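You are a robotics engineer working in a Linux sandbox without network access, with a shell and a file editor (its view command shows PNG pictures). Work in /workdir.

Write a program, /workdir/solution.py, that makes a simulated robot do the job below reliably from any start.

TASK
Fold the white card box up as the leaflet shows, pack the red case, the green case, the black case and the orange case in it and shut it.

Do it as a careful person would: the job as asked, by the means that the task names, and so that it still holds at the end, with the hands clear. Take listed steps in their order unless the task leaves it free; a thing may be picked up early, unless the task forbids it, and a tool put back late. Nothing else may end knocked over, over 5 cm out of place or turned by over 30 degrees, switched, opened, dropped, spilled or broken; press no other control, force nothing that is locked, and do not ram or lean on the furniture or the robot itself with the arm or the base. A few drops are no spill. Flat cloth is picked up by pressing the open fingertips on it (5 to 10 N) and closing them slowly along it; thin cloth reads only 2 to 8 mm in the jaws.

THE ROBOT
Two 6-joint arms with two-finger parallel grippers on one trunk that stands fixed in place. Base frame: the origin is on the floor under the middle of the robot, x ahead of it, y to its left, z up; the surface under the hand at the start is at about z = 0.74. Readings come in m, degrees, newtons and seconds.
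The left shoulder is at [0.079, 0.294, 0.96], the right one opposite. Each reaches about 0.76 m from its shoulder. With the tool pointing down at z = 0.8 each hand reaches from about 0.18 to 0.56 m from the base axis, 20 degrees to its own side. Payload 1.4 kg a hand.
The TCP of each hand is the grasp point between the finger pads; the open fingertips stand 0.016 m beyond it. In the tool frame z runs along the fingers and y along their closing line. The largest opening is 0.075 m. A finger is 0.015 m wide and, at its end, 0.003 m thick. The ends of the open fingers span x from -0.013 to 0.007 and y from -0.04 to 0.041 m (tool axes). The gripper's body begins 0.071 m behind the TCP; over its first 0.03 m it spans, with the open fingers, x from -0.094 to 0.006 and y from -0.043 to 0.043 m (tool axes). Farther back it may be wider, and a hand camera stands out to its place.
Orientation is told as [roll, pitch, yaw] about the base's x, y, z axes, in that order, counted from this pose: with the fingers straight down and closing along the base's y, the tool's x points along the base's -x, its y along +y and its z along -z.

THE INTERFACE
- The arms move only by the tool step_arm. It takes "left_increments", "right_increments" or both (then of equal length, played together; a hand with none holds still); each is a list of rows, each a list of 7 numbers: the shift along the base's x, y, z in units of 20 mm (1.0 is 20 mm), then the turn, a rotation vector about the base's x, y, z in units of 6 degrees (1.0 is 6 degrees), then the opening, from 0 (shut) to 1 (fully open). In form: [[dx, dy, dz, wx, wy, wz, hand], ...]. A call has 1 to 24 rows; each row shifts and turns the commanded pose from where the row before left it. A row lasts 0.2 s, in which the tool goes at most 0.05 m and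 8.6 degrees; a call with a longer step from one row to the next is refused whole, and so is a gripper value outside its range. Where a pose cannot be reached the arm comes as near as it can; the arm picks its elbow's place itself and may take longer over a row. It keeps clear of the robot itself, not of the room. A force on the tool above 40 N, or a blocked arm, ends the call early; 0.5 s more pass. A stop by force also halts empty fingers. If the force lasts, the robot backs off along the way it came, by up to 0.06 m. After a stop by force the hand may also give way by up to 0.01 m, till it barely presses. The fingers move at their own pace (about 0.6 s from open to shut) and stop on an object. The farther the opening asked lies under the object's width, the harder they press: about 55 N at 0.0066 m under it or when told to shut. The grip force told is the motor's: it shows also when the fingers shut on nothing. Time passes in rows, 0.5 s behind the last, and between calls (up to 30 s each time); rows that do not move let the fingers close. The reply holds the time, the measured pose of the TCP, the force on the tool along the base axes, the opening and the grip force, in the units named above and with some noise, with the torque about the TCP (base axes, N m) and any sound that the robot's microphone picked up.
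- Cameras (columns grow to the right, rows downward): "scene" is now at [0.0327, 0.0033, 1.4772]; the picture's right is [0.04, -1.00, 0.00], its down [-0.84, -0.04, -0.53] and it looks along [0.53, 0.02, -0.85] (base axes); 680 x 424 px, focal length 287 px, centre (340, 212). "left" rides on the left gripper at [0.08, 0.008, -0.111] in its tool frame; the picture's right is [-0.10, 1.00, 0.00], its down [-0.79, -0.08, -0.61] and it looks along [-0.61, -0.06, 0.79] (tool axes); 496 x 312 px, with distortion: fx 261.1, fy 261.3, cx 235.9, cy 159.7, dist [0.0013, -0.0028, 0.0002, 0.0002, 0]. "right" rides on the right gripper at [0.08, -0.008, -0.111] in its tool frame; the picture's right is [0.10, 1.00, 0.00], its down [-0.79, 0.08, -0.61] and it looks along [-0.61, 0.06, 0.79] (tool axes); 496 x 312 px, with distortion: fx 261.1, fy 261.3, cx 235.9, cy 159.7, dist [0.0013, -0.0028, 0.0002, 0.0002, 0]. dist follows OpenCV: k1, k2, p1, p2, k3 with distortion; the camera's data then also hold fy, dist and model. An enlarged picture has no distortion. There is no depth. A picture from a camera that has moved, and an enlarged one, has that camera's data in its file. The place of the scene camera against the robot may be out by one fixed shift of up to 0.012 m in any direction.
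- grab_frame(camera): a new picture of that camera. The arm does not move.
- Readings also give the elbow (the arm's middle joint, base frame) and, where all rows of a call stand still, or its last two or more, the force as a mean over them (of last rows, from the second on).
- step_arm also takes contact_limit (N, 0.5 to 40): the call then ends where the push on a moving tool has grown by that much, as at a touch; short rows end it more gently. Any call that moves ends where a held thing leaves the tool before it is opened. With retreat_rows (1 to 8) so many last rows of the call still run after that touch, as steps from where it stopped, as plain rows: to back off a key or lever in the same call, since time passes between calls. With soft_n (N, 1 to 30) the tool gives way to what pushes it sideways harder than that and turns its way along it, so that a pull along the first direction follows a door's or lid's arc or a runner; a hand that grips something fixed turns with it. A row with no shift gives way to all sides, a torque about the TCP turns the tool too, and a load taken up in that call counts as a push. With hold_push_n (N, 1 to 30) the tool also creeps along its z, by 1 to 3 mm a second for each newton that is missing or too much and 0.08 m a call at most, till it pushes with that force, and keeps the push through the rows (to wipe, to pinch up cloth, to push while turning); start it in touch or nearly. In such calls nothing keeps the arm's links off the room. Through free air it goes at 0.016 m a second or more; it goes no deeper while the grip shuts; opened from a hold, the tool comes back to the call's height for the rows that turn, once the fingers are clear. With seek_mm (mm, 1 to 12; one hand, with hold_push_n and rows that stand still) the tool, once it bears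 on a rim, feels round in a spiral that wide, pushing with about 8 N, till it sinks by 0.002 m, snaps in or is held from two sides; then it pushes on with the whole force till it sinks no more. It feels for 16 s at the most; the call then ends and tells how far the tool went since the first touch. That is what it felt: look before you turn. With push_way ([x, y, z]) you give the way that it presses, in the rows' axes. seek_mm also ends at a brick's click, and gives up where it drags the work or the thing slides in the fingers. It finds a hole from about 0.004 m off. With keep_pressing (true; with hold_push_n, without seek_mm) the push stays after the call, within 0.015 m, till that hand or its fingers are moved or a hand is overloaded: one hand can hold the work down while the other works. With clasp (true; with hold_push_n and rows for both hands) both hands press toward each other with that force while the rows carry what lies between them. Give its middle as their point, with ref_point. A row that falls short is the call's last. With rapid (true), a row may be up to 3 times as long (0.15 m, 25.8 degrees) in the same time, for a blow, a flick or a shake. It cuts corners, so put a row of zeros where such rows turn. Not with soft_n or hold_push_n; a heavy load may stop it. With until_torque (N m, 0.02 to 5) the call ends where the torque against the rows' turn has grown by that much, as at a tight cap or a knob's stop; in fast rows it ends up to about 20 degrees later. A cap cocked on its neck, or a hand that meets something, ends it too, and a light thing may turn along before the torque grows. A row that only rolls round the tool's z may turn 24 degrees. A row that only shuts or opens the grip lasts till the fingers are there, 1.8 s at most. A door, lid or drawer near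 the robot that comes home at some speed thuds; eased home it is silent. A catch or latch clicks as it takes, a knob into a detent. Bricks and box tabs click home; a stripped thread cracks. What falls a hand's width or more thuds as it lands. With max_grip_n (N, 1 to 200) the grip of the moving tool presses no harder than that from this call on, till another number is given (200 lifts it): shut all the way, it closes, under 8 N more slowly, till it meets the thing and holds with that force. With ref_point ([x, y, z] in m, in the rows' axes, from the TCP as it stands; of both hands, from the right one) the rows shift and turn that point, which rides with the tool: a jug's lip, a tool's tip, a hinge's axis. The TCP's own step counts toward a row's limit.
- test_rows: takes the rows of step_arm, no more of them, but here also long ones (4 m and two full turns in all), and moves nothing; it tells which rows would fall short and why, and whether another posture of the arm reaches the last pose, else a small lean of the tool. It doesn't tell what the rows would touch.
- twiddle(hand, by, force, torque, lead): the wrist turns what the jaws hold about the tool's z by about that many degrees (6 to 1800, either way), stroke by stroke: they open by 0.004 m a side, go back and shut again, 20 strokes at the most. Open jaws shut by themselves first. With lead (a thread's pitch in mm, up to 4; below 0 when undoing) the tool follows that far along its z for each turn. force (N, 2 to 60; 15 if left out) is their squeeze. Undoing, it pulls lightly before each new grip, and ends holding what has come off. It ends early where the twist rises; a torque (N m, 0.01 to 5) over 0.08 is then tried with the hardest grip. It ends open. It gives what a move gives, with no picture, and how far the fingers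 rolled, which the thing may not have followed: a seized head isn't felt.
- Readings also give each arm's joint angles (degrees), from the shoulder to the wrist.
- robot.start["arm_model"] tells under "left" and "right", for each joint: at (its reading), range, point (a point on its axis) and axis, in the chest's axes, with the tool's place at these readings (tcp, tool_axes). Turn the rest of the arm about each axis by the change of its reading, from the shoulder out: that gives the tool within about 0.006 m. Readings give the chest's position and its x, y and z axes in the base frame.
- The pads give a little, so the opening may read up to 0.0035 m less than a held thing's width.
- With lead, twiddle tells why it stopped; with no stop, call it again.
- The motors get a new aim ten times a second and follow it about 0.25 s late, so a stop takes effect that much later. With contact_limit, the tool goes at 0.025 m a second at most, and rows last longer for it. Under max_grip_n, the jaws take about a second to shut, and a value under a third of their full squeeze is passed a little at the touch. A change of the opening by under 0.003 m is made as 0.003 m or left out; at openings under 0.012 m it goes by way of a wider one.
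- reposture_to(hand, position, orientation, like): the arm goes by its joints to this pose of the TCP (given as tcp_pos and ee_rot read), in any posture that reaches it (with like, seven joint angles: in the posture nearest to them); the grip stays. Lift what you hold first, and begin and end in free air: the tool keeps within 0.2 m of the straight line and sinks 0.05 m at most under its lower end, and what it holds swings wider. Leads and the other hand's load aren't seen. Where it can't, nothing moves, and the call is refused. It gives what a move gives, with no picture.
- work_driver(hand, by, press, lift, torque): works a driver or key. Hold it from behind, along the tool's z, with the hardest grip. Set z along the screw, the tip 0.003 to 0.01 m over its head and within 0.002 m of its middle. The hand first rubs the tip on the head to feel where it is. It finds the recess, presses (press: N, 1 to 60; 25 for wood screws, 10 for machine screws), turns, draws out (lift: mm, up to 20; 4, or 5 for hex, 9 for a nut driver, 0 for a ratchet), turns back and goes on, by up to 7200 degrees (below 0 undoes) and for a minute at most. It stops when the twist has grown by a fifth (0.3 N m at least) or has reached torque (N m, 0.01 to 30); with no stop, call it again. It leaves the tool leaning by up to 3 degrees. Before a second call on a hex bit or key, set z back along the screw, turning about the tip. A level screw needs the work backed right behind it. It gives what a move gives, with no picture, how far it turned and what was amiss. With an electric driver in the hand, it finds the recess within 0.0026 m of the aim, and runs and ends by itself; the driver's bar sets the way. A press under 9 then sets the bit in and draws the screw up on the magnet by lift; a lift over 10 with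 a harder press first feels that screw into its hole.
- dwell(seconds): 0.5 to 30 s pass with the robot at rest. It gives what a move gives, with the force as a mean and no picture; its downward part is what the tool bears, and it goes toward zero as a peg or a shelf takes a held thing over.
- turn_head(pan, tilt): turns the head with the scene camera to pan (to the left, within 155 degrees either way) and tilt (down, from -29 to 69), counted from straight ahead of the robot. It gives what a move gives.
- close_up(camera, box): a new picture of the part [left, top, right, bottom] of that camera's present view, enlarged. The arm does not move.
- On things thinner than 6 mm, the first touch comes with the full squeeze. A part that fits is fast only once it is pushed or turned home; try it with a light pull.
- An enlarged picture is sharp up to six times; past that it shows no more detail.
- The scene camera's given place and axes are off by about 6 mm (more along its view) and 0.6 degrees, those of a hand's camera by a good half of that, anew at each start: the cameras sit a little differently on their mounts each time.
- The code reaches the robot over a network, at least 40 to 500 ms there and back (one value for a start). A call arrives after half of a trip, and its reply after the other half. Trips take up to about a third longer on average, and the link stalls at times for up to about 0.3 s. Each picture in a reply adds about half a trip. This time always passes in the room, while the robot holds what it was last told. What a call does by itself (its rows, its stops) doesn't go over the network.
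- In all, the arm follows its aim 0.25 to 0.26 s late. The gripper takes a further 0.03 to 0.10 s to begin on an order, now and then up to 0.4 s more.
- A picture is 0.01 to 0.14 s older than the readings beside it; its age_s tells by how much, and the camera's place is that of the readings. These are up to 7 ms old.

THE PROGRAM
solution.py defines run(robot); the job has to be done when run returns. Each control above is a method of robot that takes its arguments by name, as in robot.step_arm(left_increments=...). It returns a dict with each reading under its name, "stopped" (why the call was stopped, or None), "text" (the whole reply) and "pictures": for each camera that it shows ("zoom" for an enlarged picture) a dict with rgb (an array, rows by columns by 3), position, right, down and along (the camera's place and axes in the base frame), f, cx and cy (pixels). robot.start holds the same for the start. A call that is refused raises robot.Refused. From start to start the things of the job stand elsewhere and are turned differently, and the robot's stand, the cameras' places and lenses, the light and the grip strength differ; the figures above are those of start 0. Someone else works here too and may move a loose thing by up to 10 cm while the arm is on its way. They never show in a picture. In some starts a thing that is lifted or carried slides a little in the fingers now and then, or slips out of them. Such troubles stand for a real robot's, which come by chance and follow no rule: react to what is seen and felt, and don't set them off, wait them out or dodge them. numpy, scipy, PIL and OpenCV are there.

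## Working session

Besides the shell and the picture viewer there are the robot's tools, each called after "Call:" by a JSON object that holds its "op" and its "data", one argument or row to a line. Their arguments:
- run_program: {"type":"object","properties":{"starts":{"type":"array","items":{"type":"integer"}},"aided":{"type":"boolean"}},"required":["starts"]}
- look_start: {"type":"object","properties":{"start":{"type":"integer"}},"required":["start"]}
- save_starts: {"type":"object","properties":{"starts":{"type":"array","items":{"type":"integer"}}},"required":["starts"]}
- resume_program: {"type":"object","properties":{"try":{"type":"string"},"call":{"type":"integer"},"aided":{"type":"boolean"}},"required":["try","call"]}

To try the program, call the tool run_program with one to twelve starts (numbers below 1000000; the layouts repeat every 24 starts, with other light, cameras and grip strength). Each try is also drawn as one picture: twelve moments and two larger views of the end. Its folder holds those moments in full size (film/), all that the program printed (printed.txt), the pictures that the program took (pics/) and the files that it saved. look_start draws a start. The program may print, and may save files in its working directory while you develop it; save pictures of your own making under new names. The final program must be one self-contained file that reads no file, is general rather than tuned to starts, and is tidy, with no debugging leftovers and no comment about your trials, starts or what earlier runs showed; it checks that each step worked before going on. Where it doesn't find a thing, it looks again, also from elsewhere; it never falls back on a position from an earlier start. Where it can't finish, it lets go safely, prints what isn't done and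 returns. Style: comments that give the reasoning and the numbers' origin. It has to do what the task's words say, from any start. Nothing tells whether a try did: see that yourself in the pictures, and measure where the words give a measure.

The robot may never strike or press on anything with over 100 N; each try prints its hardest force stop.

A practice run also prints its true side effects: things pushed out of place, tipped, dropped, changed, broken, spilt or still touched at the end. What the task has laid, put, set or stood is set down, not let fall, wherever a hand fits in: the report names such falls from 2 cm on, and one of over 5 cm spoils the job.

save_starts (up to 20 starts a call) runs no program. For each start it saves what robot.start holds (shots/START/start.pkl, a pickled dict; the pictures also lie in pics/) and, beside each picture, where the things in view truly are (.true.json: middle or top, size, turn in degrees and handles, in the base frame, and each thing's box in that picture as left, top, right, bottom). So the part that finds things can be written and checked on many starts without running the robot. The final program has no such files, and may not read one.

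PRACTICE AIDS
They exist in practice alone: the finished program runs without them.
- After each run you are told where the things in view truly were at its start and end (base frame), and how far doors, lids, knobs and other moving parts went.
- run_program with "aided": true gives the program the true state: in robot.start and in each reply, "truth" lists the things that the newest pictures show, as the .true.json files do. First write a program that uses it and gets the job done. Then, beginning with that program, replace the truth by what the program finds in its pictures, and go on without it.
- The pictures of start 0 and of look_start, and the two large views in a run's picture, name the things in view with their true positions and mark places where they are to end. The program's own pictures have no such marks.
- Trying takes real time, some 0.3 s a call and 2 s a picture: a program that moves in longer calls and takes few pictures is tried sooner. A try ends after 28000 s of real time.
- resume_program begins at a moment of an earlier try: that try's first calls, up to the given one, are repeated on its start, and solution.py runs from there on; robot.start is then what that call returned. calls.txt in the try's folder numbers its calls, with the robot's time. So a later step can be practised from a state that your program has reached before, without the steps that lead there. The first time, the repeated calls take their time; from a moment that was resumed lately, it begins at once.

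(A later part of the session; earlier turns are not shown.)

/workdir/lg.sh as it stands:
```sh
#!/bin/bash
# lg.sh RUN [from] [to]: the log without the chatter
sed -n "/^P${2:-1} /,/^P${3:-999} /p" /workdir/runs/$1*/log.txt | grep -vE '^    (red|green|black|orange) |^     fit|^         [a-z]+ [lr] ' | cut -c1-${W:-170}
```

```bash
cd /workdir && cat src/c_see.py src/d_model.py src/f_eyes.py
```

```text
# ---------------------------------------------------------------- the box
# Box frame: origin on the table under the middle of the floor, x toward the lid, y to the left,
# z up. The outline is the left half of the flat blank in mm, measured on an enlarged picture.

HALF = np.array([
    (-151.5, 0), (-151.5, 30.2), (-154.6, 32), (-154.6, 63), (-151.5, 65.5), (-151.5, 80.8), (-111.5, 84),
    (-104.7, 84), (-104.7, 87), (-58.5, 87), (-58.5, 90), (-113, 90), (-113, 117.8), (-93.3, 127.5),
    (-58.5, 127.5), (-58.5, 129.5), (58.5, 129.5), (58.5, 127.5), (89, 127.5), (108.8, 117.6), (108.8, 90),
    (58.5, 90), (58.5, 86.5), (104.7, 86.5), (104.7, 82.5), (111.5, 82.5), (112.3, 88.7), (116.5, 95.2),
    (125, 103), (135.5, 109.8), (149, 116.6), (197, 116.6), (210.3, 82.5), (216.5, 82.5), (216.5, 77.3),
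    (251.3, 65), (251.3, 0)]) / 1000
OUTLINE = np.vstack([HALF, (HALF * [1, -1])[-2:0:-1]])
CARD = 0.003      # height of the flat card's upper face


def rim_points(polygon, step=0.004, shortest=0.008, trim=0.003):
    """Points along a polygon's sides, and the outward normals there."""
    x, y = polygon.T
    sense = np.sign(np.sum(x * np.roll(y, -1) - y * np.roll(x, -1)))
    points, normals = [], []
    for a, b in zip(polygon, np.roll(polygon, -1, 0)):
        length = np.linalg.norm(b - a)
        if length >= shortest:
            t = (b - a) / length
            for s in np.linspace(trim, length - trim, int((length - 2 * trim) / step) + 1):
                points.append(a + t * s)
                normals.append(sense * np.array([t[1], -t[0]]))
    return np.array(points), np.array(normals)


def blank_rim():
    """The blank's rim against the table, without the narrow slits beside the ears."""
    p, n = rim_points(OUTLINE)
    keep = ~((abs(abs(p[:, 1]) - 0.088) < 0.004) & (abs(n[:, 1]) > 0.9) & (p[:, 0] < 0.11))
    return np.c_[p, np.full(len(p), CARD)][keep], np.c_[n, np.zeros(len(n))][keep]


class Frame:
    """A place and turn on the table, or base above it."""

    def __init__(self, x, y, yaw, base=0.0):
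        self.x, self.y, self.yaw, self.base = x, y, wrap(yaw), base
        self.origin, self.R = np.array([x, y, TABLE + base]), rot_z(yaw)

    def __call__(self, *point):
        return self.origin + np.asarray(point[0] if len(point) == 1 else point, float) @ self.R.T

    def local(self, point):
        return (np.asarray(point) - self.origin) @ self.R

    def toward(self, other, shift, spin):
        """So many shares of the way and of the turn to another frame."""
        return Frame(self.x + shift * (other.x - self.x), self.y + shift * (other.y - self.y), self.yaw + spin * wrap(other.yaw - self.yaw))

    def distance(self, other):
        """Shift and turn in one measure: how far points 0.12 m from the origin go at most."""
        return np.hypot(other.x - self.x, other.y - self.y) + 0.12 * abs(wrap(other.yaw - self.yaw))

    def __repr__(self):  #dev
        return f"({self.x:.4f}, {self.y:.4f}, {deg(self.yaw):.1f})"  #dev


# ---------------------------------------------------------------- pictures

class View:
    """A picture and the camera that took it."""

    def __init__(self, picture):
        self.rgb = picture["rgb"]
        self.smooth = cv2.GaussianBlur(self.rgb.astype(np.float32), (0, 0), 0.7)
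        self.place = np.array(picture["position"], float)
        u, _, v = np.linalg.svd(np.array([picture["right"], picture["down"], picture["along"]]).T)
        self.axes = u @ v
        self.f = np.array([picture["f"], picture.get("fy", picture["f"])])
        self.centre = np.array([picture["cx"], picture["cy"]])
        self.dist = picture.get("dist")

    def pixel(self, points, place=None, axes=None):
        d = (np.asarray(points) - (self.place if place is None else place)) @ (self.axes if axes is None else axes)
        depth = np.maximum(d[..., 2], 1e-3)
        x, y = d[..., 0] / depth, d[..., 1] / depth
        if self.dist is not None:
            k1, k2, p1, p2, k3 = self.dist
            r = np.minimum(x * x + y * y, 2.0)
            g = 1 + r * (k1 + r * (k2 + r * k3))
            x, y = x * g + 2 * p1 * x * y + p2 * (r + 2 * x * x), y * g + p1 * (r + 2 * y * y) + 2 * p2 * x * y
        return np.stack([x, y], -1) * self.f + self.centre

    def ground(self, points, z):
        """Where the rays through these points meet a level plane."""
        rays = np.asarray(points) - self.place
        return self.place + rays * ((z - self.place[2]) / rays[..., 2:])

    def inside(self, uv, border=4):
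        return ((uv > border) & (uv < np.array(self.rgb.shape[1::-1]) - border)).all(-1)

    def colour(self, uv):
        uv = (uv - 0.5).astype(np.float32)
        return cv2.remap(self.smooth, uv[..., 0], uv[..., 1], cv2.INTER_LINEAR)

    def top_view(self, x, y, z):
        """The picture laid on a level grid; what lies outside it is black."""
        X, Y = np.meshgrid(x, y, indexing="ij")
        return self.colour(self.pixel(np.stack([X, Y, np.full_like(X, z)], -1)))

    def rim(self, points, normals, reach):
        """Seek the step from card to table across each rim point: found?, pixel, pixel normal."""
        uv = self.pixel(points)
        along = self.pixel(points + 0.001 * np.cross(normals, [0, 0, 1.0])) - uv
        n = along[:, ::-1] * [1, -1]
        n /= np.linalg.norm(n, axis=1)[:, None] + 1e-9
        n *= np.sign((n * (self.pixel(points + 0.001 * normals) - uv)).sum(1))[:, None]
        t = np.arange(-reach - 3, reach + 3.01, 0.5)
        profile = self.colour(uv[:, None] + n[:, None] * t[None, :, None])
        drop = np.zeros(profile.shape[:2])
        drop[:, 2:-2] = profile[:, :-4, 0] - profile[:, 4:, 0]
        valid = drop * (blueness(np.roll(profile, -6, 1)) > 0.12)
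        valid[:, :6] = valid[:, -6:] = 0
        k, i = np.clip(valid.argmax(1), 1, len(t) - 2), np.arange(len(uv))
        a, b, c = drop[i, k - 1], drop[i, k], drop[i, k + 1]
        peak = t[k] + 0.5 * np.clip(0.5 * (a - c) / np.minimum(a - 2 * b + c, -1e-6), -1, 1)
        return self.inside(uv) & (valid[i, k] > 12), uv + n * peak[:, None], n


def blueness(rgb):
    """About 0.35 on the blue table and near 0 on card, arms and walls."""
    return (rgb[..., 2] - rgb[..., 0]) / (rgb[..., 2] + rgb[..., 0] + 10)


def fit_rim(view, frame, reaches):
    """Move the view's camera till the blank's rim fits; gives the number of points that agree."""
    points, normals = blank_rim()
    points, normals = frame(points), normals @ frame.R.T
    for reach in reaches:
        found, uv, n = view.rim(points, normals, reach)
        if found.sum() < 30:
            return 0

        def misses(x):
            seen = view.pixel(points[found], view.place + x[:3], turn(x[3:]) @ view.axes)
            return np.r_[((seen - uv[found]) * n[found]).sum(1), x[:3] / 0.02, x[3:] / 0.1]

        fit = least_squares(misses, np.zeros(6), loss="cauchy", f_scale=max(0.4, reach / 6), x_scale=0.01)
        view.place, view.axes = view.place + fit.x[:3], turn(fit.x[3:]) @ view.axes
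    view.spread = np.linalg.inv(fit.jac.T @ fit.jac) * 0.4 ** 2
    return int((abs(fit.fun[:-6]) < 0.7).sum())


def fit_camera(view, frame):
    """The view with its camera where the blank shows it to be, or None. A hand may be turned by
    6 degrees against its reading, so the fit starts from several sides."""
    best = (80, None)
    for nudge in rad([(0, 0, 0), (4, 0, 0), (-4, 0, 0), (0, 4, 0), (0, -4, 0), (0, 0, 6), (0, 0, -6)]):
        trial = copy(view)
        trial.axes = view.axes @ turn(nudge)
        count = fit_rim(trial, frame, (24, 14, 8, 4, 3))
        if count > best[0] and np.linalg.norm(trial.place - view.place) < 0.045:
            best = (count, trial)
        if best[0] > 140:
            break
    log('  rim', best[0])  #dev
    return best[1]


def finger_apex(view, guess):
    """The outermost point of a dark fingertip that stands before the white card."""
    scale = view.f[0] / 261
    x0, y0 = np.maximum(guess - 26 * scale, 0).astype(int)
    x1, y1 = (guess + 26 * scale).astype(int)
    grey = cv2.resize(view.smooth[y0:y1, x0:x1].mean(2), None, fx=4, fy=4, interpolation=cv2.INTER_CUBIC)
    dark, light = np.percentile(grey, [3, 70])
    parts, _ = ndi.label(grey < (dark + light) / 2)
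    rows, columns = np.nonzero(parts == np.bincount(parts[-1], minlength=2)[1:].argmax() + 1)
    if len(rows) == 0 or light < 1.6 * dark:
        return None
    return np.array([x0 + (columns[rows < rows.min() + 6 * scale].mean() + 0.5) / 4, y0 + rows.min() / 4])


# ---------------------------------------------------------------- the box's panels
# Each panel: parent, middle of its crease, the way it extends from there, and its outline when
# flat (mm). The creases lie in the middle of the card's thickness.

def mirrored(half):
    return half + [(u, -v) for u, v in half[::-1]]


def box_panels():
    panels = {
        "floor": (None, (0, 0), (1, 0), mirrored([(-61.5, 86.5), (61.5, 86.5)])),
        "front wall": ("floor", (-61.5, 0), (-1, 0), mirrored([(-104.5, 87), (-61.5, 87)])),
        "wall top": ("front wall", (-104.5, 0), (-1, 0), mirrored([(-111.5, 84), (-104.5, 84)])),
        "inner wall": ("wall top", (-111.5, 0), (-1, 0), mirrored([(-151.5, 80.8), (-111.5, 84)])),
        "back wall": ("floor", (61.5, 0), (1, 0), mirrored([(61.5, 86.5), (104.5, 86.5)])),
        "lid": ("back wall", (104.5, 0), (1, 0), mirrored([(104.5, 82.5), (216.5, 82.5)])),
        "flap": ("lid", (216.5, 0), (1, 0), mirrored([(216.5, 77.3), (251.3, 65)]))}
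    for name, s in SIDE.items():
        for part, (parent, crease, out, outline) in {
            "side": ("floor", (0, 86.5), (0, 1), [(-58.5, 86.5), (-58.5, 129.5), (58.5, 129.5), (58.5, 86.5)]),
            "front ear": (name + " side", (-58.5, 108.7), (-1, 0),
                          [(-58.5, 90), (-113, 90), (-113, 117.8), (-93.3, 127.5), (-58.5, 127.5)]),
            "back ear": (name + " side", (58.5, 108.7), (1, 0),
                         [(58.5, 127.5), (89, 127.5), (108.8, 117.6), (108.8, 90), (58.5, 90)]),
            "wing": ("lid", (173, 82.5), (0, 1), [(111.5, 82.5), (116.5, 95.2), (125, 103), (135.5, 109.8),
                                                  (149, 116.6), (197, 116.6), (210.3, 82.5)])}.items():
            flip = np.array([1, s])
            panels[f"{name} {part}"] = (parent, crease * flip, out * flip, outline * flip)
    return {name: (parent, np.r_[crease, 1.5] / 1000, np.r_[out, 0.0], np.c_[outline, np.full(len(outline), 1.5)] / 1000)
            for name, (parent, crease, out, outline) in panels.items()}


PANELS = box_panels()
SIDES = ("left side", "right side")
# Once its tabs are in their slots, the front wall holds these panels square.
LOCKED = dict.fromkeys(SIDES + ("left front ear", "right front ear", "front wall", "wall top", "inner wall"), 90.0)


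def family(name):
    """A panel and all that hang on it."""
    return [name] + [n for child in PANELS if PANELS[child][0] == name for n in family(child)]


def folding(name, angles):
    """Turn and shift that take a panel from the flat blank to its place at these crease angles."""
    parent, crease, out, _ = PANELS[name]
    if parent is None:
        return np.eye(3), np.zeros(3)
    R, t = folding(parent, angles)
    bend = turn(np.cross(out, [0, 0, 1.0]) * rad(angles.get(name, 0)))
    return R @ bend, R @ (crease - bend @ crease) + t


def folded(name, points, angles):
    R, t = folding(name, angles)
    return points @ R.T + t


EDGES = {name: np.insert(rim_points(panel[3][:, :2], 0.008, 0.004, 0)[0], 2, CARD / 2, axis=1) for name, panel in PANELS.items()}


def extent(angles, leave=()):
    """Points along the panels' edges, in the box frame."""
    return np.vstack([folded(name, points, angles) for name, points in EDGES.items() if name not in leave])


def standing_edges(angles, leave=()):
    points = extent(angles, leave)
    return points[points[:, 2] > 0.006]


# ---------------------------------------------------------------- cameras and their calibration

APEX = np.array([[0.006, 0.0385, -0.0005], [0.006, -0.0385, -0.0005]])   # open fingertips in a hand picture


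class Eyes(Body):
    """The body with its cameras."""

    def __init__(self, robot):
        super().__init__(robot)
        self.mount = {}
        for h in HANDS:
            view, (p, R) = View(robot.start["pictures"][h]), self.arm[h].told
            self.mount[h] = ((view.place - p) @ R, R.T @ view.axes)
        self.scene_error = np.zeros(6)
        self.overview = None

    def look(self, camera, box=None):
        """A new picture, or an enlarged part of one, with its camera where it truly is."""
        if box is None:
            view = View(self.robot.grab_frame(camera=camera)["pictures"][camera])
        else:
            view = View(self.robot.close_up(camera=camera, box=[int(b) for b in box])["pictures"]["zoom"])
        if camera == "scene":
            view.place, view.axes = view.place + self.scene_error[:3], turn(self.scene_error[3:]) @ view.axes
            if box is None:
                self.overview = view
        else:
            p, R = self.arm[camera].pose()
            view.place, view.axes = p + R @ self.mount[camera][0], R @ self.mount[camera][1]
        return view

    def look_at(self, points, border=6):
        """An enlarged scene picture that holds these points."""
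        uv = self.overview.pixel(np.atleast_2d(points))
        size = np.array(self.overview.rgb.shape[1::-1])
        middle, half = (uv.min(0) + uv.max(0)) / 2, (uv.max(0) - uv.min(0)) / 2 + border
        half = size * np.clip((half / size).max(), 1 / 12, 0.5)
        middle = np.clip(middle, half, size - half)
        return self.look("scene", np.r_[middle - half, middle + half])

    def see_fingertips(self, hand, view, blank):
        """The directions to both open fingertips in a hand's camera, if they stand before white card."""
        expected = (APEX - self.mount[hand][0]) @ self.mount[hand][1]
        behind = blank.local(view.ground(view.place + expected @ view.axes.T, TABLE))
        if min(cv2.pointPolygonTest(OUTLINE.astype(np.float32), tuple(p[:2]), True) for p in behind) < 0.015:
            return None
        view = self.look(hand, (140, 100, 340, 225))
        expected = expected[:, :2] / expected[:, 2:]
        found = [finger_apex(view, uv) for uv in expected * view.f + view.centre]
        if any(uv is None for uv in found):
            return None
        found = (np.array(found) - view.centre) / view.f
        return found if abs(np.diff(found - expected, axis=0)).max() < 0.03 else None

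    def solve_calibration(self, shots, tips, scene, fitted, blank):
        """Joint offsets, arm feet and camera mounts that fit the views of the blank; gives its true place.

        Each shot holds a hand's joint angles and the view fitted to the blank at its presumed
        place; scene is the head's view as told, and fitted the same one fitted to the blank.
        """
        def model(h, x):
            """The offsets turn a hand by degrees, yet at mid-reach its fingertips lie within
            millimetres of their reading: the arm's foot is shifted to match."""
            q = inverse(h, np.array([0.35, 0.3 * SIDE[h], 0.85]), DOWN)
            (a, A), (b, B) = forward(h, q), forward(h, q + x[:6])
            return x[:6], x[6:9] + (a - A @ TIP) - (b - B @ TIP), self.mount[h][0] + x[9:12], turn(x[12:]) @ self.mount[h][1]

        def miss(place, axes, view, box):
            return np.r_[place - box(blank.local(view.place)), turn_vector(axes @ (box.R @ blank.R.T @ view.axes).T)]

        def misses(x):
            box, out = Frame(*x[36:]), []
            models = {h: model(h, part) for h, part in zip(HANDS, x[:30].reshape(2, 15))}
            for (h, q, view), weight in zip(shots, weights):
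                offset, shift, eye, eye_axes = models[h]
                p, R = forward(h, q + offset + sag(h, q))
                out.append(weight @ miss(p + shift + R @ eye, R @ eye_axes, view, box))
            out.append(sureness(fitted.spread) @ miss(scene.place + x[30:33], turn(x[33:36]) @ scene.axes, fitted, box))
            for h in HANDS:
                if tips[h]:
                    d = (APEX - models[h][2]) @ models[h][3]
                    out.append((d[:, :2] / d[:, 2:] - np.median(tips[h], axis=0)).ravel() / 0.002)
            return np.r_[np.concatenate(out), x[:36] / np.r_[usual, usual, np.full(3, 0.008), np.full(3, 0.01)]]

        # The usual sizes of these errors, in radians and metres.
        usual = np.r_[rad([0.4, 0.4, 0.4, 2.5, 2.5, 2.5]), 0.002, 0.002, 0.002, 0.0025, 0.0025, 0.004, np.full(3, 0.005)]
        weights = [sureness(view.spread + joint_play(h, q, view.place)) for h, q, view in shots]
        fit = least_squares(misses, np.r_[np.zeros(36), blank.x, blank.y, blank.yaw], loss="soft_l1", f_scale=2, x_scale=0.01)
        sizes = np.linalg.norm(fit.fun[:6 * len(shots)].reshape(-1, 6), axis=1)
        log('cal', sizes, {h: len(t) for h, t in tips.items()})  #dev
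        if sizes.max() > 9 and len(shots) > 6:
            return self.solve_calibration(shots[:sizes.argmax()] + shots[sizes.argmax() + 1:], tips, scene, fitted, blank)
        for h, part in zip(HANDS, fit.x[:30].reshape(2, 15)):
            arm = self.arm[h]
            arm.offset, arm.shift, *self.mount[h] = model(h, part)
            arm.goal = Way(*arm.pose(), arm.goal.gap)
            log('  ', deg(arm.offset), arm.shift * 1000, part[9:12] * 1000)  #dev
        self.scene_error = fit.x[30:36]
        log('   scene', self.scene_error[:3] * 1000, deg(self.scene_error[3:]), fit.fun[6 * len(shots):][:6])  #dev
        return Frame(*fit.x[36:])


def joint_play(hand, q, place):
    """The spread of a hand camera's pose that comes from the play of the joints."""
    points, axes, _, _ = chain(hand, q)
    play = np.c_[np.cross(axes, place - points), axes].T * rad([0.15, 0.08, 0.08, 0.1, 0.1, 0.1])
    return play @ play.T + np.diag([3e-4] * 3 + [1e-3] * 3) ** 2


def sureness(spread):
    return np.linalg.cholesky(np.linalg.inv(spread)).T
```

```bash
cd /workdir && cat src/h_fold.py src/i_ears.py src/k_wall.py
```

```text
# ---------------------------------------------------------------- folding a panel up from the table
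# A crease springs back to about 0.6 x (its farthest bend - 12 degrees), so sides and wings are
# bent as far as they go. The flap is bent to 90 only: it has to point down into the box later.

def fold_recipe(name):
    """Spots for the holding hand (box frame), its force, and the angle to bend to."""
    away = -np.sign(PANELS[name][1][1])
    if "side" in name:
        return [(0, 0.035 * away), (0, 0.01 * away)], 22, 133
    if "wing" in name:
        return [(0.135, 0.03 * away), (0.135, 0), (0.17, 0.03 * away)], 22, 176
    if name == "flap":
        return [(0.13, 0), (0.13, 0.04), (0.13, -0.04)], 22, 90
    return [(0.02, 0), (0.02, 0.02), (0.02, -0.02), (0.03, 0)], 16, 78


class Crease:
    """Waypoints for one finger's inner face at a crease, in the upright plane across it.

    flip picks the finger, and lean tilts the hand along the crease. r is the distance outward
    from the crease and z the height above the table.
    """

    def __init__(self, box, name, hand, flip, lean, along=0.0):
        _, middle, out, outline = PANELS[name]
        self.name, self.hand, self.flip, self.lean, self.along = name, hand, flip, lean, along
        self.site = Frame(*box(middle)[:2], box.yaw + np.arctan2(out[1], out[0]))
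        self.length = max(((PANELS[n][3] - middle) @ out).max() for n in family(name))
        # Force at the edge that makes the crease yield: it takes 1.2 N m for each metre of its length.
        self.lift = 1.2 * np.ptp(outline @ np.cross([0, 0, 1], out)) / self.length
        self.press = min(2 + 2.7 * self.lift, 15)
        self.table, self.shift, self.rest = 0.0, 0.0, 0.0   # what touching has told of z and r; the angle at rest

    def at(self, r, z, push=(0, 0), tilt=9, gap=0.045):
        R = self.site.R @ rot_y(rad(tilt)) @ rot_x(rad(-self.flip * self.lean)) @ from_angles(0, 0, -90 * self.flip)
        return tool_at(self.site(r + self.shift, self.along, z + self.table), R, gap, self.flip, self.site.R @ [push[0], 0, push[1]])

    def finger(self, arm):
        """r and z of the working fingertip."""
        p, R = arm.pose()
        r, _, z = self.site.local(2 * p - tool_at(p, R, arm.goal.gap, self.flip).p)
        return r - self.shift, z - self.table

    def strain(self, angle):
        """The share of its full resistance that the crease gives at an angle."""
        return np.clip((angle - self.rest) / (0.7 * self.rest + 14), 0, 1)

    def edge(self, angle, depth, press):
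        """The fingertip depth below the panel's edge, pressing toward the crease and lifting by friction."""
        c, s = np.cos(rad(angle)), np.sin(rad(angle))
        lift = self.lift * (self.strain(angle) if self.rest else min(1, 0.5 + angle / 20)) * (1 - angle / 500)
        return self.at(self.length * c + CARD / 2 * s - 0.1 * depth, self.length * s - depth, (-press * c - lift * s, -press * s + lift * c))

    def down(self, angle, effort=1.0):
        """The fingertip on the panel's outer face, pushing about square to it.

        The push leans toward the crease while the panel is upright, so that the finger gets a
        deeper hold, and away from it later, so that the finger doesn't slide off backward.
        """
        c, s = np.cos(rad(angle)), np.sin(rad(angle))
        force, reach = effort * self.lift / 0.66, 0.66 * self.length
        inward = np.interp(angle, [90, 120, 160], [0.25, 0, -0.25])
        return self.at(reach * c + CARD / 2 * s, reach * s + CARD / 2 * (1 - c), force * np.array([-s - inward * c, c - inward * s]))

    def work(self, top):
        """The key poses of the fold."""
        ways = [self.at(self.length + 0.012, 0), self.edge(25, 0, self.press), self.edge(min(top, 90), 0.012, 0)]
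        if self.name == "front wall":
            return ways + [self.at(0.046, 0.01, tilt=-17), self.at(0.013, 0.047, tilt=0), self.at(0.006, 0.025, tilt=0)]
        return ways + [self.down(min(top, 150))]


class Folder(Hands):
    """One hand holds the card down, and a finger of the other folds a panel."""

    def plan_fold(self, name):
        spots, force, top = fold_recipe(name)
        points, tools = self.obstacles(family(name)), []
        for hand, flip, lean in product(HANDS, (1, -1), (0, 12, 24, -12, -24)):
            crease = Crease(self.box, name, hand, flip, lean)
            work = crease.work(top)
            margin = min(self.room(hand, work, points), 0.012, self.on_table(crease.site(crease.length + 0.012, 0, 0)))
            tools.append((margin * (1 - abs(lean) / 120), crease, work))
        return self.team_up(tools, lambda hand: self.holds(hand, spots, force))

    def fold(self, plan):
        crease = plan.tool
        self.take_hold(plan)
        self.bend(crease, self.loosen(crease), fold_recipe(crease.name)[2])
        self.let_go(other(crease.hand))

    def reach_edge(self, crease, angle, depth):
        """Bring the fingertip to the edge of a panel that stands at this angle; a flat one along the table."""
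        hand = crease.hand
        r, z = crease.length * np.cos(rad(angle)), crease.length * np.sin(rad(angle)) - depth
        down = 0 if angle else -4
        self.move({hand: [crease.at(r + 0.012, z), crease.at(r + 0.010, z, (0, down))]}, step=0.005)
        if down:
            crease.table += crease.finger(self.arm[hand])[1]
        self.move({hand: crease.at(r, z, (-1 + 0.5 * down, down))}, step=0.004)

    def pry(self, crease, top):
        """Lift a flat panel's edge by friction to top degrees, and ease it down again; gives the angle reached."""
        hand, length, angle, aim, more = crease.hand, crease.length, 0.0, 0.0, 0.0
        self.reach_edge(crease, 0, 0)
        self.move({hand: crease.at(length, 0, (-crease.press, -4))})
        for _ in range(15):
            aim = np.clip(angle + 5, aim, top + 2)
            way = crease.edge(aim, 0, crease.press)
            way.push[2] += more
            self.move({hand: way})
            self.trace(crease)  #dev
            r, z = crease.finger(self.arm[hand])
            if r < length - 0.025:
                raise Trouble(f"the finger slipped off the {crease.name}")
            angle = deg(np.arcsin(min(z / length, 1)))
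            if angle > top:
                break
            more -= SOFTEST * self.arm[hand].miss()[2]
        self.move({hand: [crease.edge(3, 0, 0.7 * crease.press), crease.at(length + 0.010, 0.003)]}, step=0.004)
        self.peek(crease.name)  #dev
        return angle

    def loosen(self, crease):
        """Pry a flat panel far enough that a gap of 5 mm or more stays under its edge; gives its angle then."""
        if crease.length * np.sin(rad(self.angles[crease.name])) > 0.012:
            return self.angles[crease.name]
        # The finger holds on an edge up to a slope of 30 degrees. The front wall's three creases
        # share that bend, so it takes a first small lift, which lets the finger in a little deeper.
        if crease.name == "front wall":
            self.pry(crease, 13)
            self.pry(crease, 27)
            return 4.5
        return max(0.6 * (self.pry(crease, 25) - 13), 7)

    def bend(self, crease, start, top):
        """Get under the raised edge, push the panel on to top degrees, and ease it back.

        Let go at once, the panel snaps back and loses some of its set.
        """
        hand, length = crease.hand, crease.length
        depth = min(length * np.sin(rad(start)) - 0.001, 0.35 * length)
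        crease.rest = start

        def lifting(angle):
            return crease.edge(angle, depth, crease.lift * np.interp(angle, [20, 60], [1.5, 0.3]))

        self.reach_edge(crease, start, depth)
        if start < 25:
            self.move({hand: lifting(start)}, step=0.004)
            crease.shift += np.clip(crease.finger(self.arm[hand])[0] - length * np.cos(rad(start + 5)), -0.006, 0.006)
        ways = [lifting(a) for a in np.arange(start, 60, 8.0)]
        ways += [crease.down(a, crease.strain(a) * np.interp(a, [85, 115], [0.85, 1]))
                 for a in np.linspace(max(start, 80), min(top, 164), 9)]
        self.crease = crease  #dev
        if self.follow(hand, dense(ways, 0.004)) and top > 164:
            self.move({hand: crease.down(top, 1.7)}, step=0.0015)
        self.trace(crease); self.peek(crease.name)  #dev
        r, z = crease.finger(self.arm[hand])
        reached = min(deg(np.arctan2(z, r)) % 360, top)
        crease.rest = 0.6 * (reached - 12)
        self.move({hand: [crease.down(a, 0.8 * crease.strain(a)) for a in np.linspace(reached - 10, max(crease.rest - 20, 10), 6)]}, step=0.003)


# ---------------------------------------------------------------- the ears

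class Gate:
    """The two fingers astride a side wall: the inner one sweeps the ear in, the outer one backs the wall."""

    # mm beyond the ear's crease and inward from the wall, opening, outward lean, push along and across
    SWEEP = [(40, -26, 20, 17, 0, 0), (40, 0, 20, 17, 0, 0.8), (33, 18, 24, 17, -0.6, 0.7), (20, 27, 55, 10, -1.2, 0),
             (2, 27, 60, 4, -1.4, -0.5), (-11, 26, 60, 3, -1.4, -0.6), (-12, 25, 28, 3, -1.4, 0), (-28, 25, 28, 3, -2.3, 0)]
    PINCH = [(-28, 1.5, 0, 3, -1, 0)]
    BACK = [(-28, 25, 28, 3, 0, 0), (-12, 25, 28, 3, 0, 0), (-4, 28, 55, 3, 0, 0), (12, 28, 55, 3, 0, 0)]

    def __init__(self, name, hand, flip, pitch):
        self.name, self.hand, self.flip, self.pitch = name, hand, flip, pitch
        self.end, self.side = np.sign(PANELS[name][1][:2])

    def axes(self, beyond):
        """The tool's axes, and how far the finger's leading edge stands before its middle at the ear's top."""
        pitch = self.pitch * np.interp(beyond, [15, 40], [1, 0.4 if self.pitch > 15 else 1])
        R = rot_y(rad(self.end * pitch)) @ from_angles(0, 0, 90 - 90 * self.flip)
        corners, edges = np.array([[6, 0, 0], [-6, 0, 0]]) @ R.T, np.array([[0, 0, -1], [-1, 0, -1]]) @ R.T
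        top = np.interp(beyond, [20, 40], [17, 10])     # mm above the fingertip: the ear's end is chamfered
        rim = np.vstack([corners, corners + edges * ((top - corners[:, 2:]) / edges[:, 2:])])
        return R, (-self.end * rim[:, 0]).max()

    def ways(self, box, table):
        """Waypoints by the inner finger's leading edge, its tip 22 mm above the table."""
        out = []
        for beyond, inward, gap, lean, along, across in table:
            R, lead = self.axes(beyond)
            R = rot_x(rad(-self.side * lean)) @ R
            point = np.array([self.end * (58.5 + beyond + lead), self.side * (86.5 - inward), 22])
            middle = (point + gap / 2 * self.side * R[:, 1] * np.sign(R[1, 1])) / 1000
            out.append(Way(box(middle), box.R @ R, gap / 1000, box.R @ [self.end * along, -self.side * across, 0]))
        return out


class Ears(Folder):
    """A back ear is pinched flat against its side wall, and springs back to a right angle.

    A front ear is bent less, so that it will press against the front wall and stay out of the inner wall's way.
    """

    def plan_ear(self, name):
        points, tools = self.obstacles(family(PANELS[name][0])), []
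        away = -np.sign(PANELS[name][1][1])
        for hand, flip, pitch in product(HANDS, (1, -1), (-20, -10, 0, 10, 20, 30)):
            gate = Gate(name, hand, flip, pitch)
            # An ear that is half folded already is met on its way.
            work = gate.ways(self.box, Gate.SWEEP[3 if self.angles[name] > 62 else 0:])
            margin = min(self.room(hand, work[:-3] + work[-1:], points), 0.006)
            tools.append((0.02 + margin - 5e-4 * gate.axes(0)[1] - 5e-5 * abs(pitch) if margin > 0 else 0, gate, work))
        return self.team_up(tools, lambda hand: self.holds(hand, [(0, 0.04 * away), (0, 0.02 * away)], 16))

    def fold_ear(self, plan):
        gate, hand = plan.tool, plan.tool.hand
        self.take_hold(plan)
        self.move({hand: [plan.work[0].moved(0, 0, 0)] + plan.work[1:]}, step=0.006)
        self.peek(gate.name)  #dev
        if "back" in gate.name:
            self.move({hand: gate.ways(self.box, Gate.PINCH)}, step=0.003, rest=2, max_grip_n=15)
        self.move({hand: gate.ways(self.box, Gate.BACK)}, step=0.004)
        self.let_go(other(hand))


# ---------------------------------------------------------------- the front wall

class Roller(Ears):
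    """The front wall is kinked at its top, rolled over the ears, and pressed till its tabs click."""

    def kink(self, plan):
        """Stand the wall up, pinch it just above its top crease, and lay it back with that part kept upright."""
        crease, hand = plan.tool, plan.tool.hand

        def held(wall, tilt, gap=0.0, push=(0, 0)):
            return crease.at(0.046 * np.cos(rad(wall)) + gap / 2, 0.046 * np.sin(rad(wall)) + CARD / 2, push, tilt, gap)

        self.take_hold(plan)
        start = self.loosen(crease)
        depth = min(crease.length * np.sin(rad(start)), 0.016)
        self.reach_edge(crease, start, depth)
        self.move({hand: [crease.edge(angle, max(depth, deeper), crease.lift * np.interp(angle, [10, 60], [1.8, 0.3]))
                          for angle, deeper in zip(np.linspace(start, 78, 6), np.linspace(depth, 0.012, 6))]}, step=0.004)
        self.trace(crease); self.peek('front wall')  #dev
        self.move({hand: [held(78, 9, 0.02, (-1, 0)), held(78, 9, 0.02, (-1, 0)), held(78, 9)]}, step=0.006, max_grip_n=30, rest=3)
        self.trace(crease); self.peek('front wall')  #dev
        if self.arm[hand].gap < 0.001:
            raise Trouble("the fingers missed the front wall")
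        self.move({hand: [held(55, -5), held(30, -12), held(8, -17, 0, (0, -2))]}, step=0.004, spin=3.0, rest=1)
        self.trace(crease); self.peek('front wall')  #dev
        self.move({hand: [held(20, -10), held(33, 0)]}, step=0.004, spin=3.0)
        self.move({hand: held(33, 0, 0.03)}, rest=2)
        self.move({hand: self.arm[hand].goal.moved(0, 0, 0.06)})
        self.let_go(other(hand))

    def plan_roll(self, name):
        spots, force, _ = fold_recipe(name)
        points, tools = self.obstacles(family(name) + family("left side") + family("right side")), []
        for hand, flip, (lean, along) in product(HANDS, (1, -1), ((0, 0), (0, 0.02), (0, -0.02), (12, 0), (-12, 0))):
            roll = Roll(self.box, name, hand, flip, lean, along)
            work = roll.ways(Roll.OVER)[::2]
            margin = min(self.room(hand, work + roll.ways(Roll.HOME)[-1:], points), 0.012)
            for options in self.helps(roll) if margin > 0 else ():
                margin = min(margin, max((option[0] for option in options), default=0))
            if margin > 0:
                tools.append((margin * (1 - abs(lean) / 60 - 2 * abs(along)), roll, work))
        return self.team_up(tools, lambda hand: self.holds(hand, spots, force))

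    def roll(self, plan):
        """The outer finger stands the wall up, then the inner one rolls its upper part down over the ears."""
        roll, hand, helper = plan.tool, plan.tool.hand, other(plan.tool.hand)
        *sides, top = self.helps(roll)
        self.take_hold(plan)
        self.move({hand: roll.ways(Roll.OVER)}, step=0.005)
        self.trace(roll); self.peek('front wall')  #dev
        self.angles.update(Roll.HALF_WAY)
        self.let_go(helper)
        for _ in range(3):
            for options in sides:
                away, pressing = self.reach(options)[1]
                self.move({helper: pressing}, step=0.005, rest=1)
                self.move({helper: away}, step=0.006)
            self.trace(roll); self.peek('front wall')  #dev
            self.park([helper])
            self.move({hand: roll.ways(Roll.UPRIGHT)}, step=0.003, max_grip_n=200)
            self.trace(roll); self.peek('front wall')  #dev
            self.move({hand: roll.ways(Roll.HOME)}, step=0.004)
            self.trace(roll); self.peek('front wall')  #dev
            if roll.finger(self.arm[hand])[1] < 0.015:
                break
            # An ear has been dragged under the inner wall; easing off lets the next presses free it.
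            self.move({hand: roll.ways(Roll.EASED)}, step=0.005)
        else:
            raise Trouble("the inner wall doesn't go down")
        self.clicked = False
        self.move({hand: roll.ways(Roll.PINCH)}, rest=4, step=0.005)
        self.trace(roll); self.peek('front wall')  #dev
        self.angles.update(LOCKED)
        # The wall is 9 mm thick: the grip eases to about 10 N so that the inner wall can sink.
        self.move({hand: Way(gap=0.0075, push=(0, 0, -2))}, rest=2)
        self.press_tabs(top)
        self.move({hand: Way(gap=0.03)}, rest=3)
        self.let_go(helper)
        self.move({hand: Way(gap=GAP)}, rest=1)

    def press_tabs(self, options):
        """Press on the wall's top, harder and harder, till the tabs click: that takes up to about 25 N."""
        hand, (_, way) = self.reach(options)
        self.settle([hand])
        self.move({hand: way.moved(0, 0, 0)}, step=0.005)
        for force in (10, 16, 21, 25, 28, 31):
            self.move({hand: Way(push=force * unit(way.push))}, rest=2)
            log('   press', force, (self.box.local(self.arm[hand].pose()[0]) * 1000).round(), self.clicked); self.peek('front wall')  #dev
            if self.clicked:
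                break
        return hand

    def seat_tabs(self):
        """A wall that stays up but hasn't clicked is pressed once more, from the front."""
        self.let_go(self.press_tabs(self.presses(self.paddles)))

    def helps(self, roll):
        """Options (score, hand, waypoints) for the other hand's three presses: on each side, then on the wall's top."""
        for name in SIDES:
            yield list(self.side_presses(other(roll.hand), name, self.balls(roll.hand, *roll.ways(Roll.OVER[-1:] + Roll.EASED))))
        yield list(self.top_presses(other(roll.hand), self.balls(roll.hand, *roll.ways(Roll.PINCH))))

    def side_presses(self, hand, name, there):
        """A side wall is pushed upright for a moment, so that its ear slips under the wall's top."""
        points = self.obstacles([name], Roll.HALF_WAY)
        for flip, lean, along in product((1, -1), range(-30, 31, 10), (0, 0.015, 0.03)):
            crease = Crease(self.box, name, hand, flip, lean, -np.sign(PANELS[name][1][1]) * along)
            ways = [crease.at(0.026, 0.028, (0, 0), 5, 0.04), crease.at(0.001, 0.028, (-2.2, 0), 0, 0.03)]
            margin = min(self.room(hand, ways, points), 0.008)
            if margin > 0:
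                yield 0.012 + min(margin, apart(self.balls(hand, *ways), there)) - 0.05 * along - 2e-5 * abs(lean), hand, ways

    def top_presses(self, hand, there):
        """Shut fingers lean over the floor, with their sloping edge across the wall's top, as level as it may be."""
        for v, yaw, pitch, roll in product((-0.07, -0.055, -0.04, 0.04, 0.055, 0.07), range(-30, 31, 15), (20, 28, 36), range(-20, 21, 10)):
            R = self.box.R @ from_angles(roll, pitch, yaw)
            way = Way(self.box(-0.055, v, 0.048) - R @ [-0.014, 0, -0.008], R, 0.0, (0, 0, -20))
            margin = min(self.room(hand, [way.moved(0, 0, 0)]), 0.01)
            if margin > 0:
                margin += min(apart(self.balls(hand, way.moved(0, 0, 0)), there), 0.015)
                yield margin - 1e-4 * abs(roll) - 3e-4 * (36 - pitch) - 0.05 * abs(v), hand, [way.moved(0, 0, 0.012), way]

    def paddles(self, hand):
        """Holds with the end of the shut fingers' sloping edge on the top of the front wall."""
        for v, yaw, pitch, roll in product((-0.05, -0.025, 0, 0.025, 0.05), range(150, 211, 15), (28, 36), (-15, 0, 15)):
            R = self.box.R @ from_angles(roll, pitch, yaw)
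            way = Way(self.box(-0.051, v, 0.046) - R @ [-0.006, 0, 0], R, 0.0, self.box.R @ [3.5, 0, -24])
            yield min(self.room(hand, [way]) - 0.002, self.on_table(way.p)), 1e-4 * (abs(roll) + 0.3 * abs(yaw - 180)) + 0.2 * abs(v), way


class Roll(Crease):
    """The fingers astride the front wall."""

    # r and z (mm) of the inner fingertip, the hand's tilt, opening (mm), push outward and upward
    OVER = [(72, 50, 20, 44, 0, 0), (53, 53, 20, 44, -0.5, 0), (33, 61, 20, 44, -1.4, 0), (12, 65, 20, 44, -2, -1.2),
            (-9, 61, 20, 44, -2, -3), (-24, 54, 20, 43, -1.5, -6)]
    UPRIGHT = [(-31, 51, 15, 33, -2, -6)]
    EASED = [(-27, 55, 20, 42, -2, -5)]
    HOME = [(-30, 36, 8, 31, -0.5, -7.5), (-27, 25, 0, 30, 1, -6.5), (-31, 13, 0, 33, 0.5, -6), (-31, 3, 0, 33, 0, -4)]
    PINCH = [(-4, 3, 0, 0, 0, -2)]
    HALF_WAY = {"front wall": 78, "wall top": 66, "inner wall": 19}   # the wall's angles at the end of OVER

    def ways(self, table):
        return [self.at((r + gap * np.cos(rad(tilt))) / 1000, (z - gap * np.sin(rad(tilt))) / 1000, push, tilt, gap / 1000)
                for r, z, tilt, gap, *push in table]
```

```bash
cd /workdir && cat src/l_lid.py; cat sm.sh ll.sh
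```

```text
# ---------------------------------------------------------------- the lid

LID, HEIGHT = 0.112, 0.0445     # the lid's length, and the height of its crease on the upright back wall
AJAR = 29                       # degrees: below 19, the flap's edge can't swing over the front wall


class Hinge(Crease):
    """The back wall and the lid as one chain, pushed by the fingers from behind."""

    TILT, REACH, SPAN = 32, 0.06, 0.066

    def __init__(self, box, hand, flip, lean):
        super().__init__(box, "back wall", hand, flip, lean)

    def at(self, r, z, push=(0, 0), gap=0.0):
        return super().at(r, z, push, self.TILT, gap)

    def on_flap(self, angle, flap, gap=0.0, lift=0.0, off=0.0):
        """The fingers astride the flap, 18 mm deep less off, with the back wall raised by angle.

        The push is square to the lid: the back wall's crease then has the longer lever and
        yields, while the lid's own only flexes by some 9 degrees.
        """
        slopes = rad(np.cumsum([angle, min(angle, 9) * (lift > 0), flap]))
        r, z = np.array([np.cos(slopes), np.sin(slopes)]) @ [0.043, LID, 0.017 + off]
        way = Crease.at(self, r, z + CARD / 2, lift * np.array([-np.sin(slopes[1]), np.cos(slopes[1])]), 90 - deg(slopes[2]), 0.0)
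        way.p, way.gap = self.site(r, self.along, z + CARD / 2), gap
        return way

    def on_lid(self, slope, gap=0.0):
        """The leading fingertip on the lid, slope degrees open; the other one trails by gap."""
        c, s = np.cos(rad(slope)), np.sin(rad(slope))
        r, z = -self.REACH * c + CARD / 2 * s, HEIGHT + self.REACH * s + CARD / 2 * c
        push = (-np.interp(slope, [24, 45, 90], [0.9, 1.4, 3.1]), -3 * min(2 * c, 1))
        return self.at(r + gap * np.cos(rad(self.TILT)), z - gap * np.sin(rad(self.TILT)), push, gap)

    def astride(self, slope, push=(0, 0), gap=SPAN):
        """One fingertip on the lid and one behind the back wall, which it touches unless the gap is wider."""
        tilt = max(self.TILT, slope + 10)
        c, s = np.cos(rad(tilt)), np.sin(rad(tilt))
        r = CARD / 2 - self.SPAN * c
        z = HEIGHT + CARD / 2 - r * np.tan(rad(slope))
        return Crease.at(self, r + gap * c, z - gap * s, np.add(push, (0, -3)), tilt, gap)


class Tuck(Crease):
    """The shut fingers on the flap's outer face, from the front."""

    def __init__(self, box, hand, flip, lean, rest):
        super().__init__(box, "front wall", hand, flip, lean)
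        self.rest = rest

    def on_flap(self, slope, bend, off=0.0):
        """With the lid slope degrees open and the flap bent by bend; off is a distance from its face.

        The push points along the lid as nearly as friction allows, so that it doesn't drive the lid down.
        """
        lever, c, s = 0.024, np.cos(rad(bend - slope)), np.sin(rad(bend - slope))
        r = LID * np.cos(rad(slope)) + lever * c + (CARD / 2 + off) * s - 0.123
        z = HEIGHT + LID * np.sin(rad(slope)) - lever * s + (CARD / 2 + off) * c
        force, drag = 0.17 / lever * self.strain(bend), np.tan(rad(np.clip(90 - bend, 0, 20)))
        return self.at(r, z, -force * np.array([s + drag * c, c - drag * s]), 35, 0.0)


class Closer(Roller):
    """One hand brings the lid over from behind; the other holds the box, then tucks the flap in."""

    def tucks(self, hand):
        options = []
        for flip, lean in product((1, -1), (0, 12, -12)):
            tuck = Tuck(self.box, hand, flip, lean, np.clip(self.angles["flap"], 35, 48))
            margin = min(self.room(hand, [tuck.on_flap(AJAR, tuck.rest), tuck.on_flap(17, 100)]), 0.015)
            options.append((margin * (1 - abs(lean) / 60), tuck))
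        return options

    def plan_lid(self, name):
        flap, tools = self.angles["flap"], []
        points = self.obstacles(PANELS.keys() - {"floor"})
        for hand, flip, lean in product(HANDS, (1, -1), (0, 12, -12)):
            hinge = Hinge(self.box, hand, flip, lean)
            work = [hinge.at(0.16, 0.05), hinge.on_lid(90), hinge.on_lid(40)]
            if self.angles["back wall"] < 18:
                work = [hinge.on_flap(0, flap, 0.024, 0, 0.03), hinge.on_flap(0, flap), hinge.on_flap(55, flap, 0, 1.3)] + work
            margin = min(self.room(hand, work + [hinge.astride(AJAR + 2, (-7, 0)), hinge.astride(0, (0, -6))], points), 0.015)
            if margin > 0 and max(score for score, _ in self.tucks(other(hand))) > 0:
                tools.append((margin * (1 - abs(lean) / 60), hinge, work))
        return self.team_up(tools, self.paddles)

    def close_lid(self, plan):
        hinge, back, front = plan.tool, plan.tool.hand, other(plan.tool.hand)
        self.take_hold(plan)
        if self.angles["back wall"] < 18:
            self.lift_lid(hinge)
        self.move({back: [hinge.at(0.16, 0.05), hinge.at(0.12, 0.05, (-1, 0)), hinge.at(0.09, 0.055, (-1.8, 0)), hinge.at(0.062, 0.058, (-2.2, 0)),
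                          hinge.at(0.045, 0.08, (-2.2, 0)), hinge.at(0.02, 0.098, (-2.2, 0))]}, step=0.008)
        self.trace(hinge); self.peek('back wall')  #dev
        self.move({back: [hinge.on_lid(s) for s in (90, 75, 60, 50, 40)] + [hinge.on_lid(40, GAP)]}, step=0.006)
        self.trace(hinge); self.peek('back wall')  #dev
        self.let_go(front)
        self.move({front: self.arm[front].goal.moved(self.box.R @ [-0.06, 0, 0.02])})
        self.move({back: [hinge.on_lid(AJAR + 4, GAP), hinge.astride(AJAR + 3, (-1, 0), GAP), hinge.astride(AJAR + 2, (-1, 0))]}, step=0.005)
        self.trace(hinge); self.peek('back wall')  #dev
        self.angles.update({"back wall": 90, "lid": 66})
        self.tuck_in(hinge, *best_of(self.tucks(front)))
        self.let_go(back)

    def lift_lid(self, hinge):
        """Lift the lid by its flap, so that it stays high enough for the fingers to get under it."""
        hand, flap = hinge.hand, self.angles["flap"]
        self.move({hand: [hinge.on_flap(0, flap, 0.024, 0, 0.03), hinge.on_flap(0, flap, 0.024)]}, step=0.008)
        self.move({hand: Way(gap=0.0)}, rest=4, max_grip_n=15)
        self.trace(hinge); self.peek('back wall')  #dev
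        if self.arm[hand].gap < 0.001:
            raise Trouble("the fingers missed the flap")
        self.move({hand: [hinge.on_flap(a, flap, 0, 1.3 * min(a / 12, 1)) for a in (4, 9, 16, 24, 34, 44, 55)]}, step=0.008, spin=3.0)
        self.trace(hinge); self.peek('back wall')  #dev
        self.move({hand: [hinge.on_flap(44, flap, 0, 0.8), hinge.on_flap(27, flap), hinge.on_flap(27, flap, 0.03)]}, step=0.008, spin=3.0, rest=1)
        self.move({hand: [hinge.on_flap(27, flap, 0.03, 0, 0.03), hinge.at(0.19, 0.11), hinge.at(0.16, 0.05)]})

    def tuck_in(self, hinge, tuck):
        """Bend the flap past square, so that its edge clears the front wall, and press the lid down."""
        back, front = hinge.hand, tuck.hand
        outward, stiffen, bend = hinge.site.R[:, 0], [0.0], 101

        def backing(way, slope=AJAR + 2):
            """The hand behind the box answers the push on the flap, and keeps its place."""
            stiffen[0] -= 0.7 * SOFTEST * self.arm[back].miss() @ outward
            return {back: hinge.astride(slope, (stiffen[0] - max(way.push @ outward, 1), 0))}

        self.fly({front: tuck.on_flap(AJAR, tuck.rest, 0.02)})
        self.crease = tuck  #dev
        self.follow(front, dense([tuck.on_flap(AJAR, a) for a in np.linspace(tuck.rest, bend, 8)], 0.003), backing=backing)
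        self.trace(hinge); self.peek('back wall')  #dev
        low = tuck.on_flap(17, bend)
        low.push = self.arm[front].goal.push + [0, 0, -1]
        behind = backing(low, 14)[back]
        self.move({front: low, back: [behind, Way(push=behind.push + [0, 0, -4])]}, step=0.003)
        self.trace(tuck); self.trace(hinge); self.peek('back wall')  #dev
        self.move({front: Way(), back: hinge.astride(11, (-1, -3))}, step=0.003)
        self.move({front: low.moved([0, 0, 0.015] - 0.03 * outward)})
        self.trace(hinge); self.peek('back wall')  #dev
        self.move({back: hinge.astride(0, (-1, -5))}, step=0.003)
        self.trace(hinge); self.peek('back wall')  #dev

    def press_lid(self):
        """Press a lid home that stands only a little open."""
        hand, ways = self.reach([(score, hand, [way.moved(0, 0, 0.09), Way(way.p + [0, 0, HEIGHT - CARD / 2], way.R, 0.0, way.push)])
                                 for score, hand, (_, way) in self.presses(lambda h: self.holds(h, [(-0.02, 0)], 10, NOTHING))])
        self.check_box()
        self.move({hand: ways[1]}, step=0.004, rest=1)
        self.let_go(hand)
#!/bin/bash
# sm.sh RUN: one line of steps for each start of a batch
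for d in /workdir/runs/$1_*; do echo -n "$(basename $d): "; python3 - $d <<'PY'
import sys,re
o=[];last=''
for l in open(sys.argv[1]+'/log.txt'):
    m=re.match(r"P(\d+) call (\d+) t (\d+).*\[(.*)\]",l)
    if m:
        n=m[4].strip("'"); n=''.join(w[0] for w in n.split()) if ' ' in n else n
        o.append(f"{m[1]}:{n or 'DONE t'+m[3]}")
    elif l.startswith('  carry'): o[-1]+='(C)'
    elif l.startswith('  aside'): o[-1]+='(A)'
    elif l.startswith('!!') and 'is folded' not in l: o.append('['+l[3:].strip().replace('Trying again: ','')[:130]+']')
    elif '<<' in l: o.append('<'+l.split('heard')[-1].strip(': \n')[:20]+'>')
    elif l.startswith('LOST'): o.append('L')
    elif 'peek' in l: last=l.split(None,2)[-1].strip()
print(' '.join(o),'|',last if 'DONE' in ''.join(o) else '')
PY
done
#!/bin/bash
# ll.sh [from] [to]: the last run's log
./lg.sh ${R:-$(ls runs | tail -1)} "${1:-[0-9]*}" $2 | sed -e 's/ sh .* push/ push/' -e '/peek/s/ [lr]be=[0-9]*//g'
```

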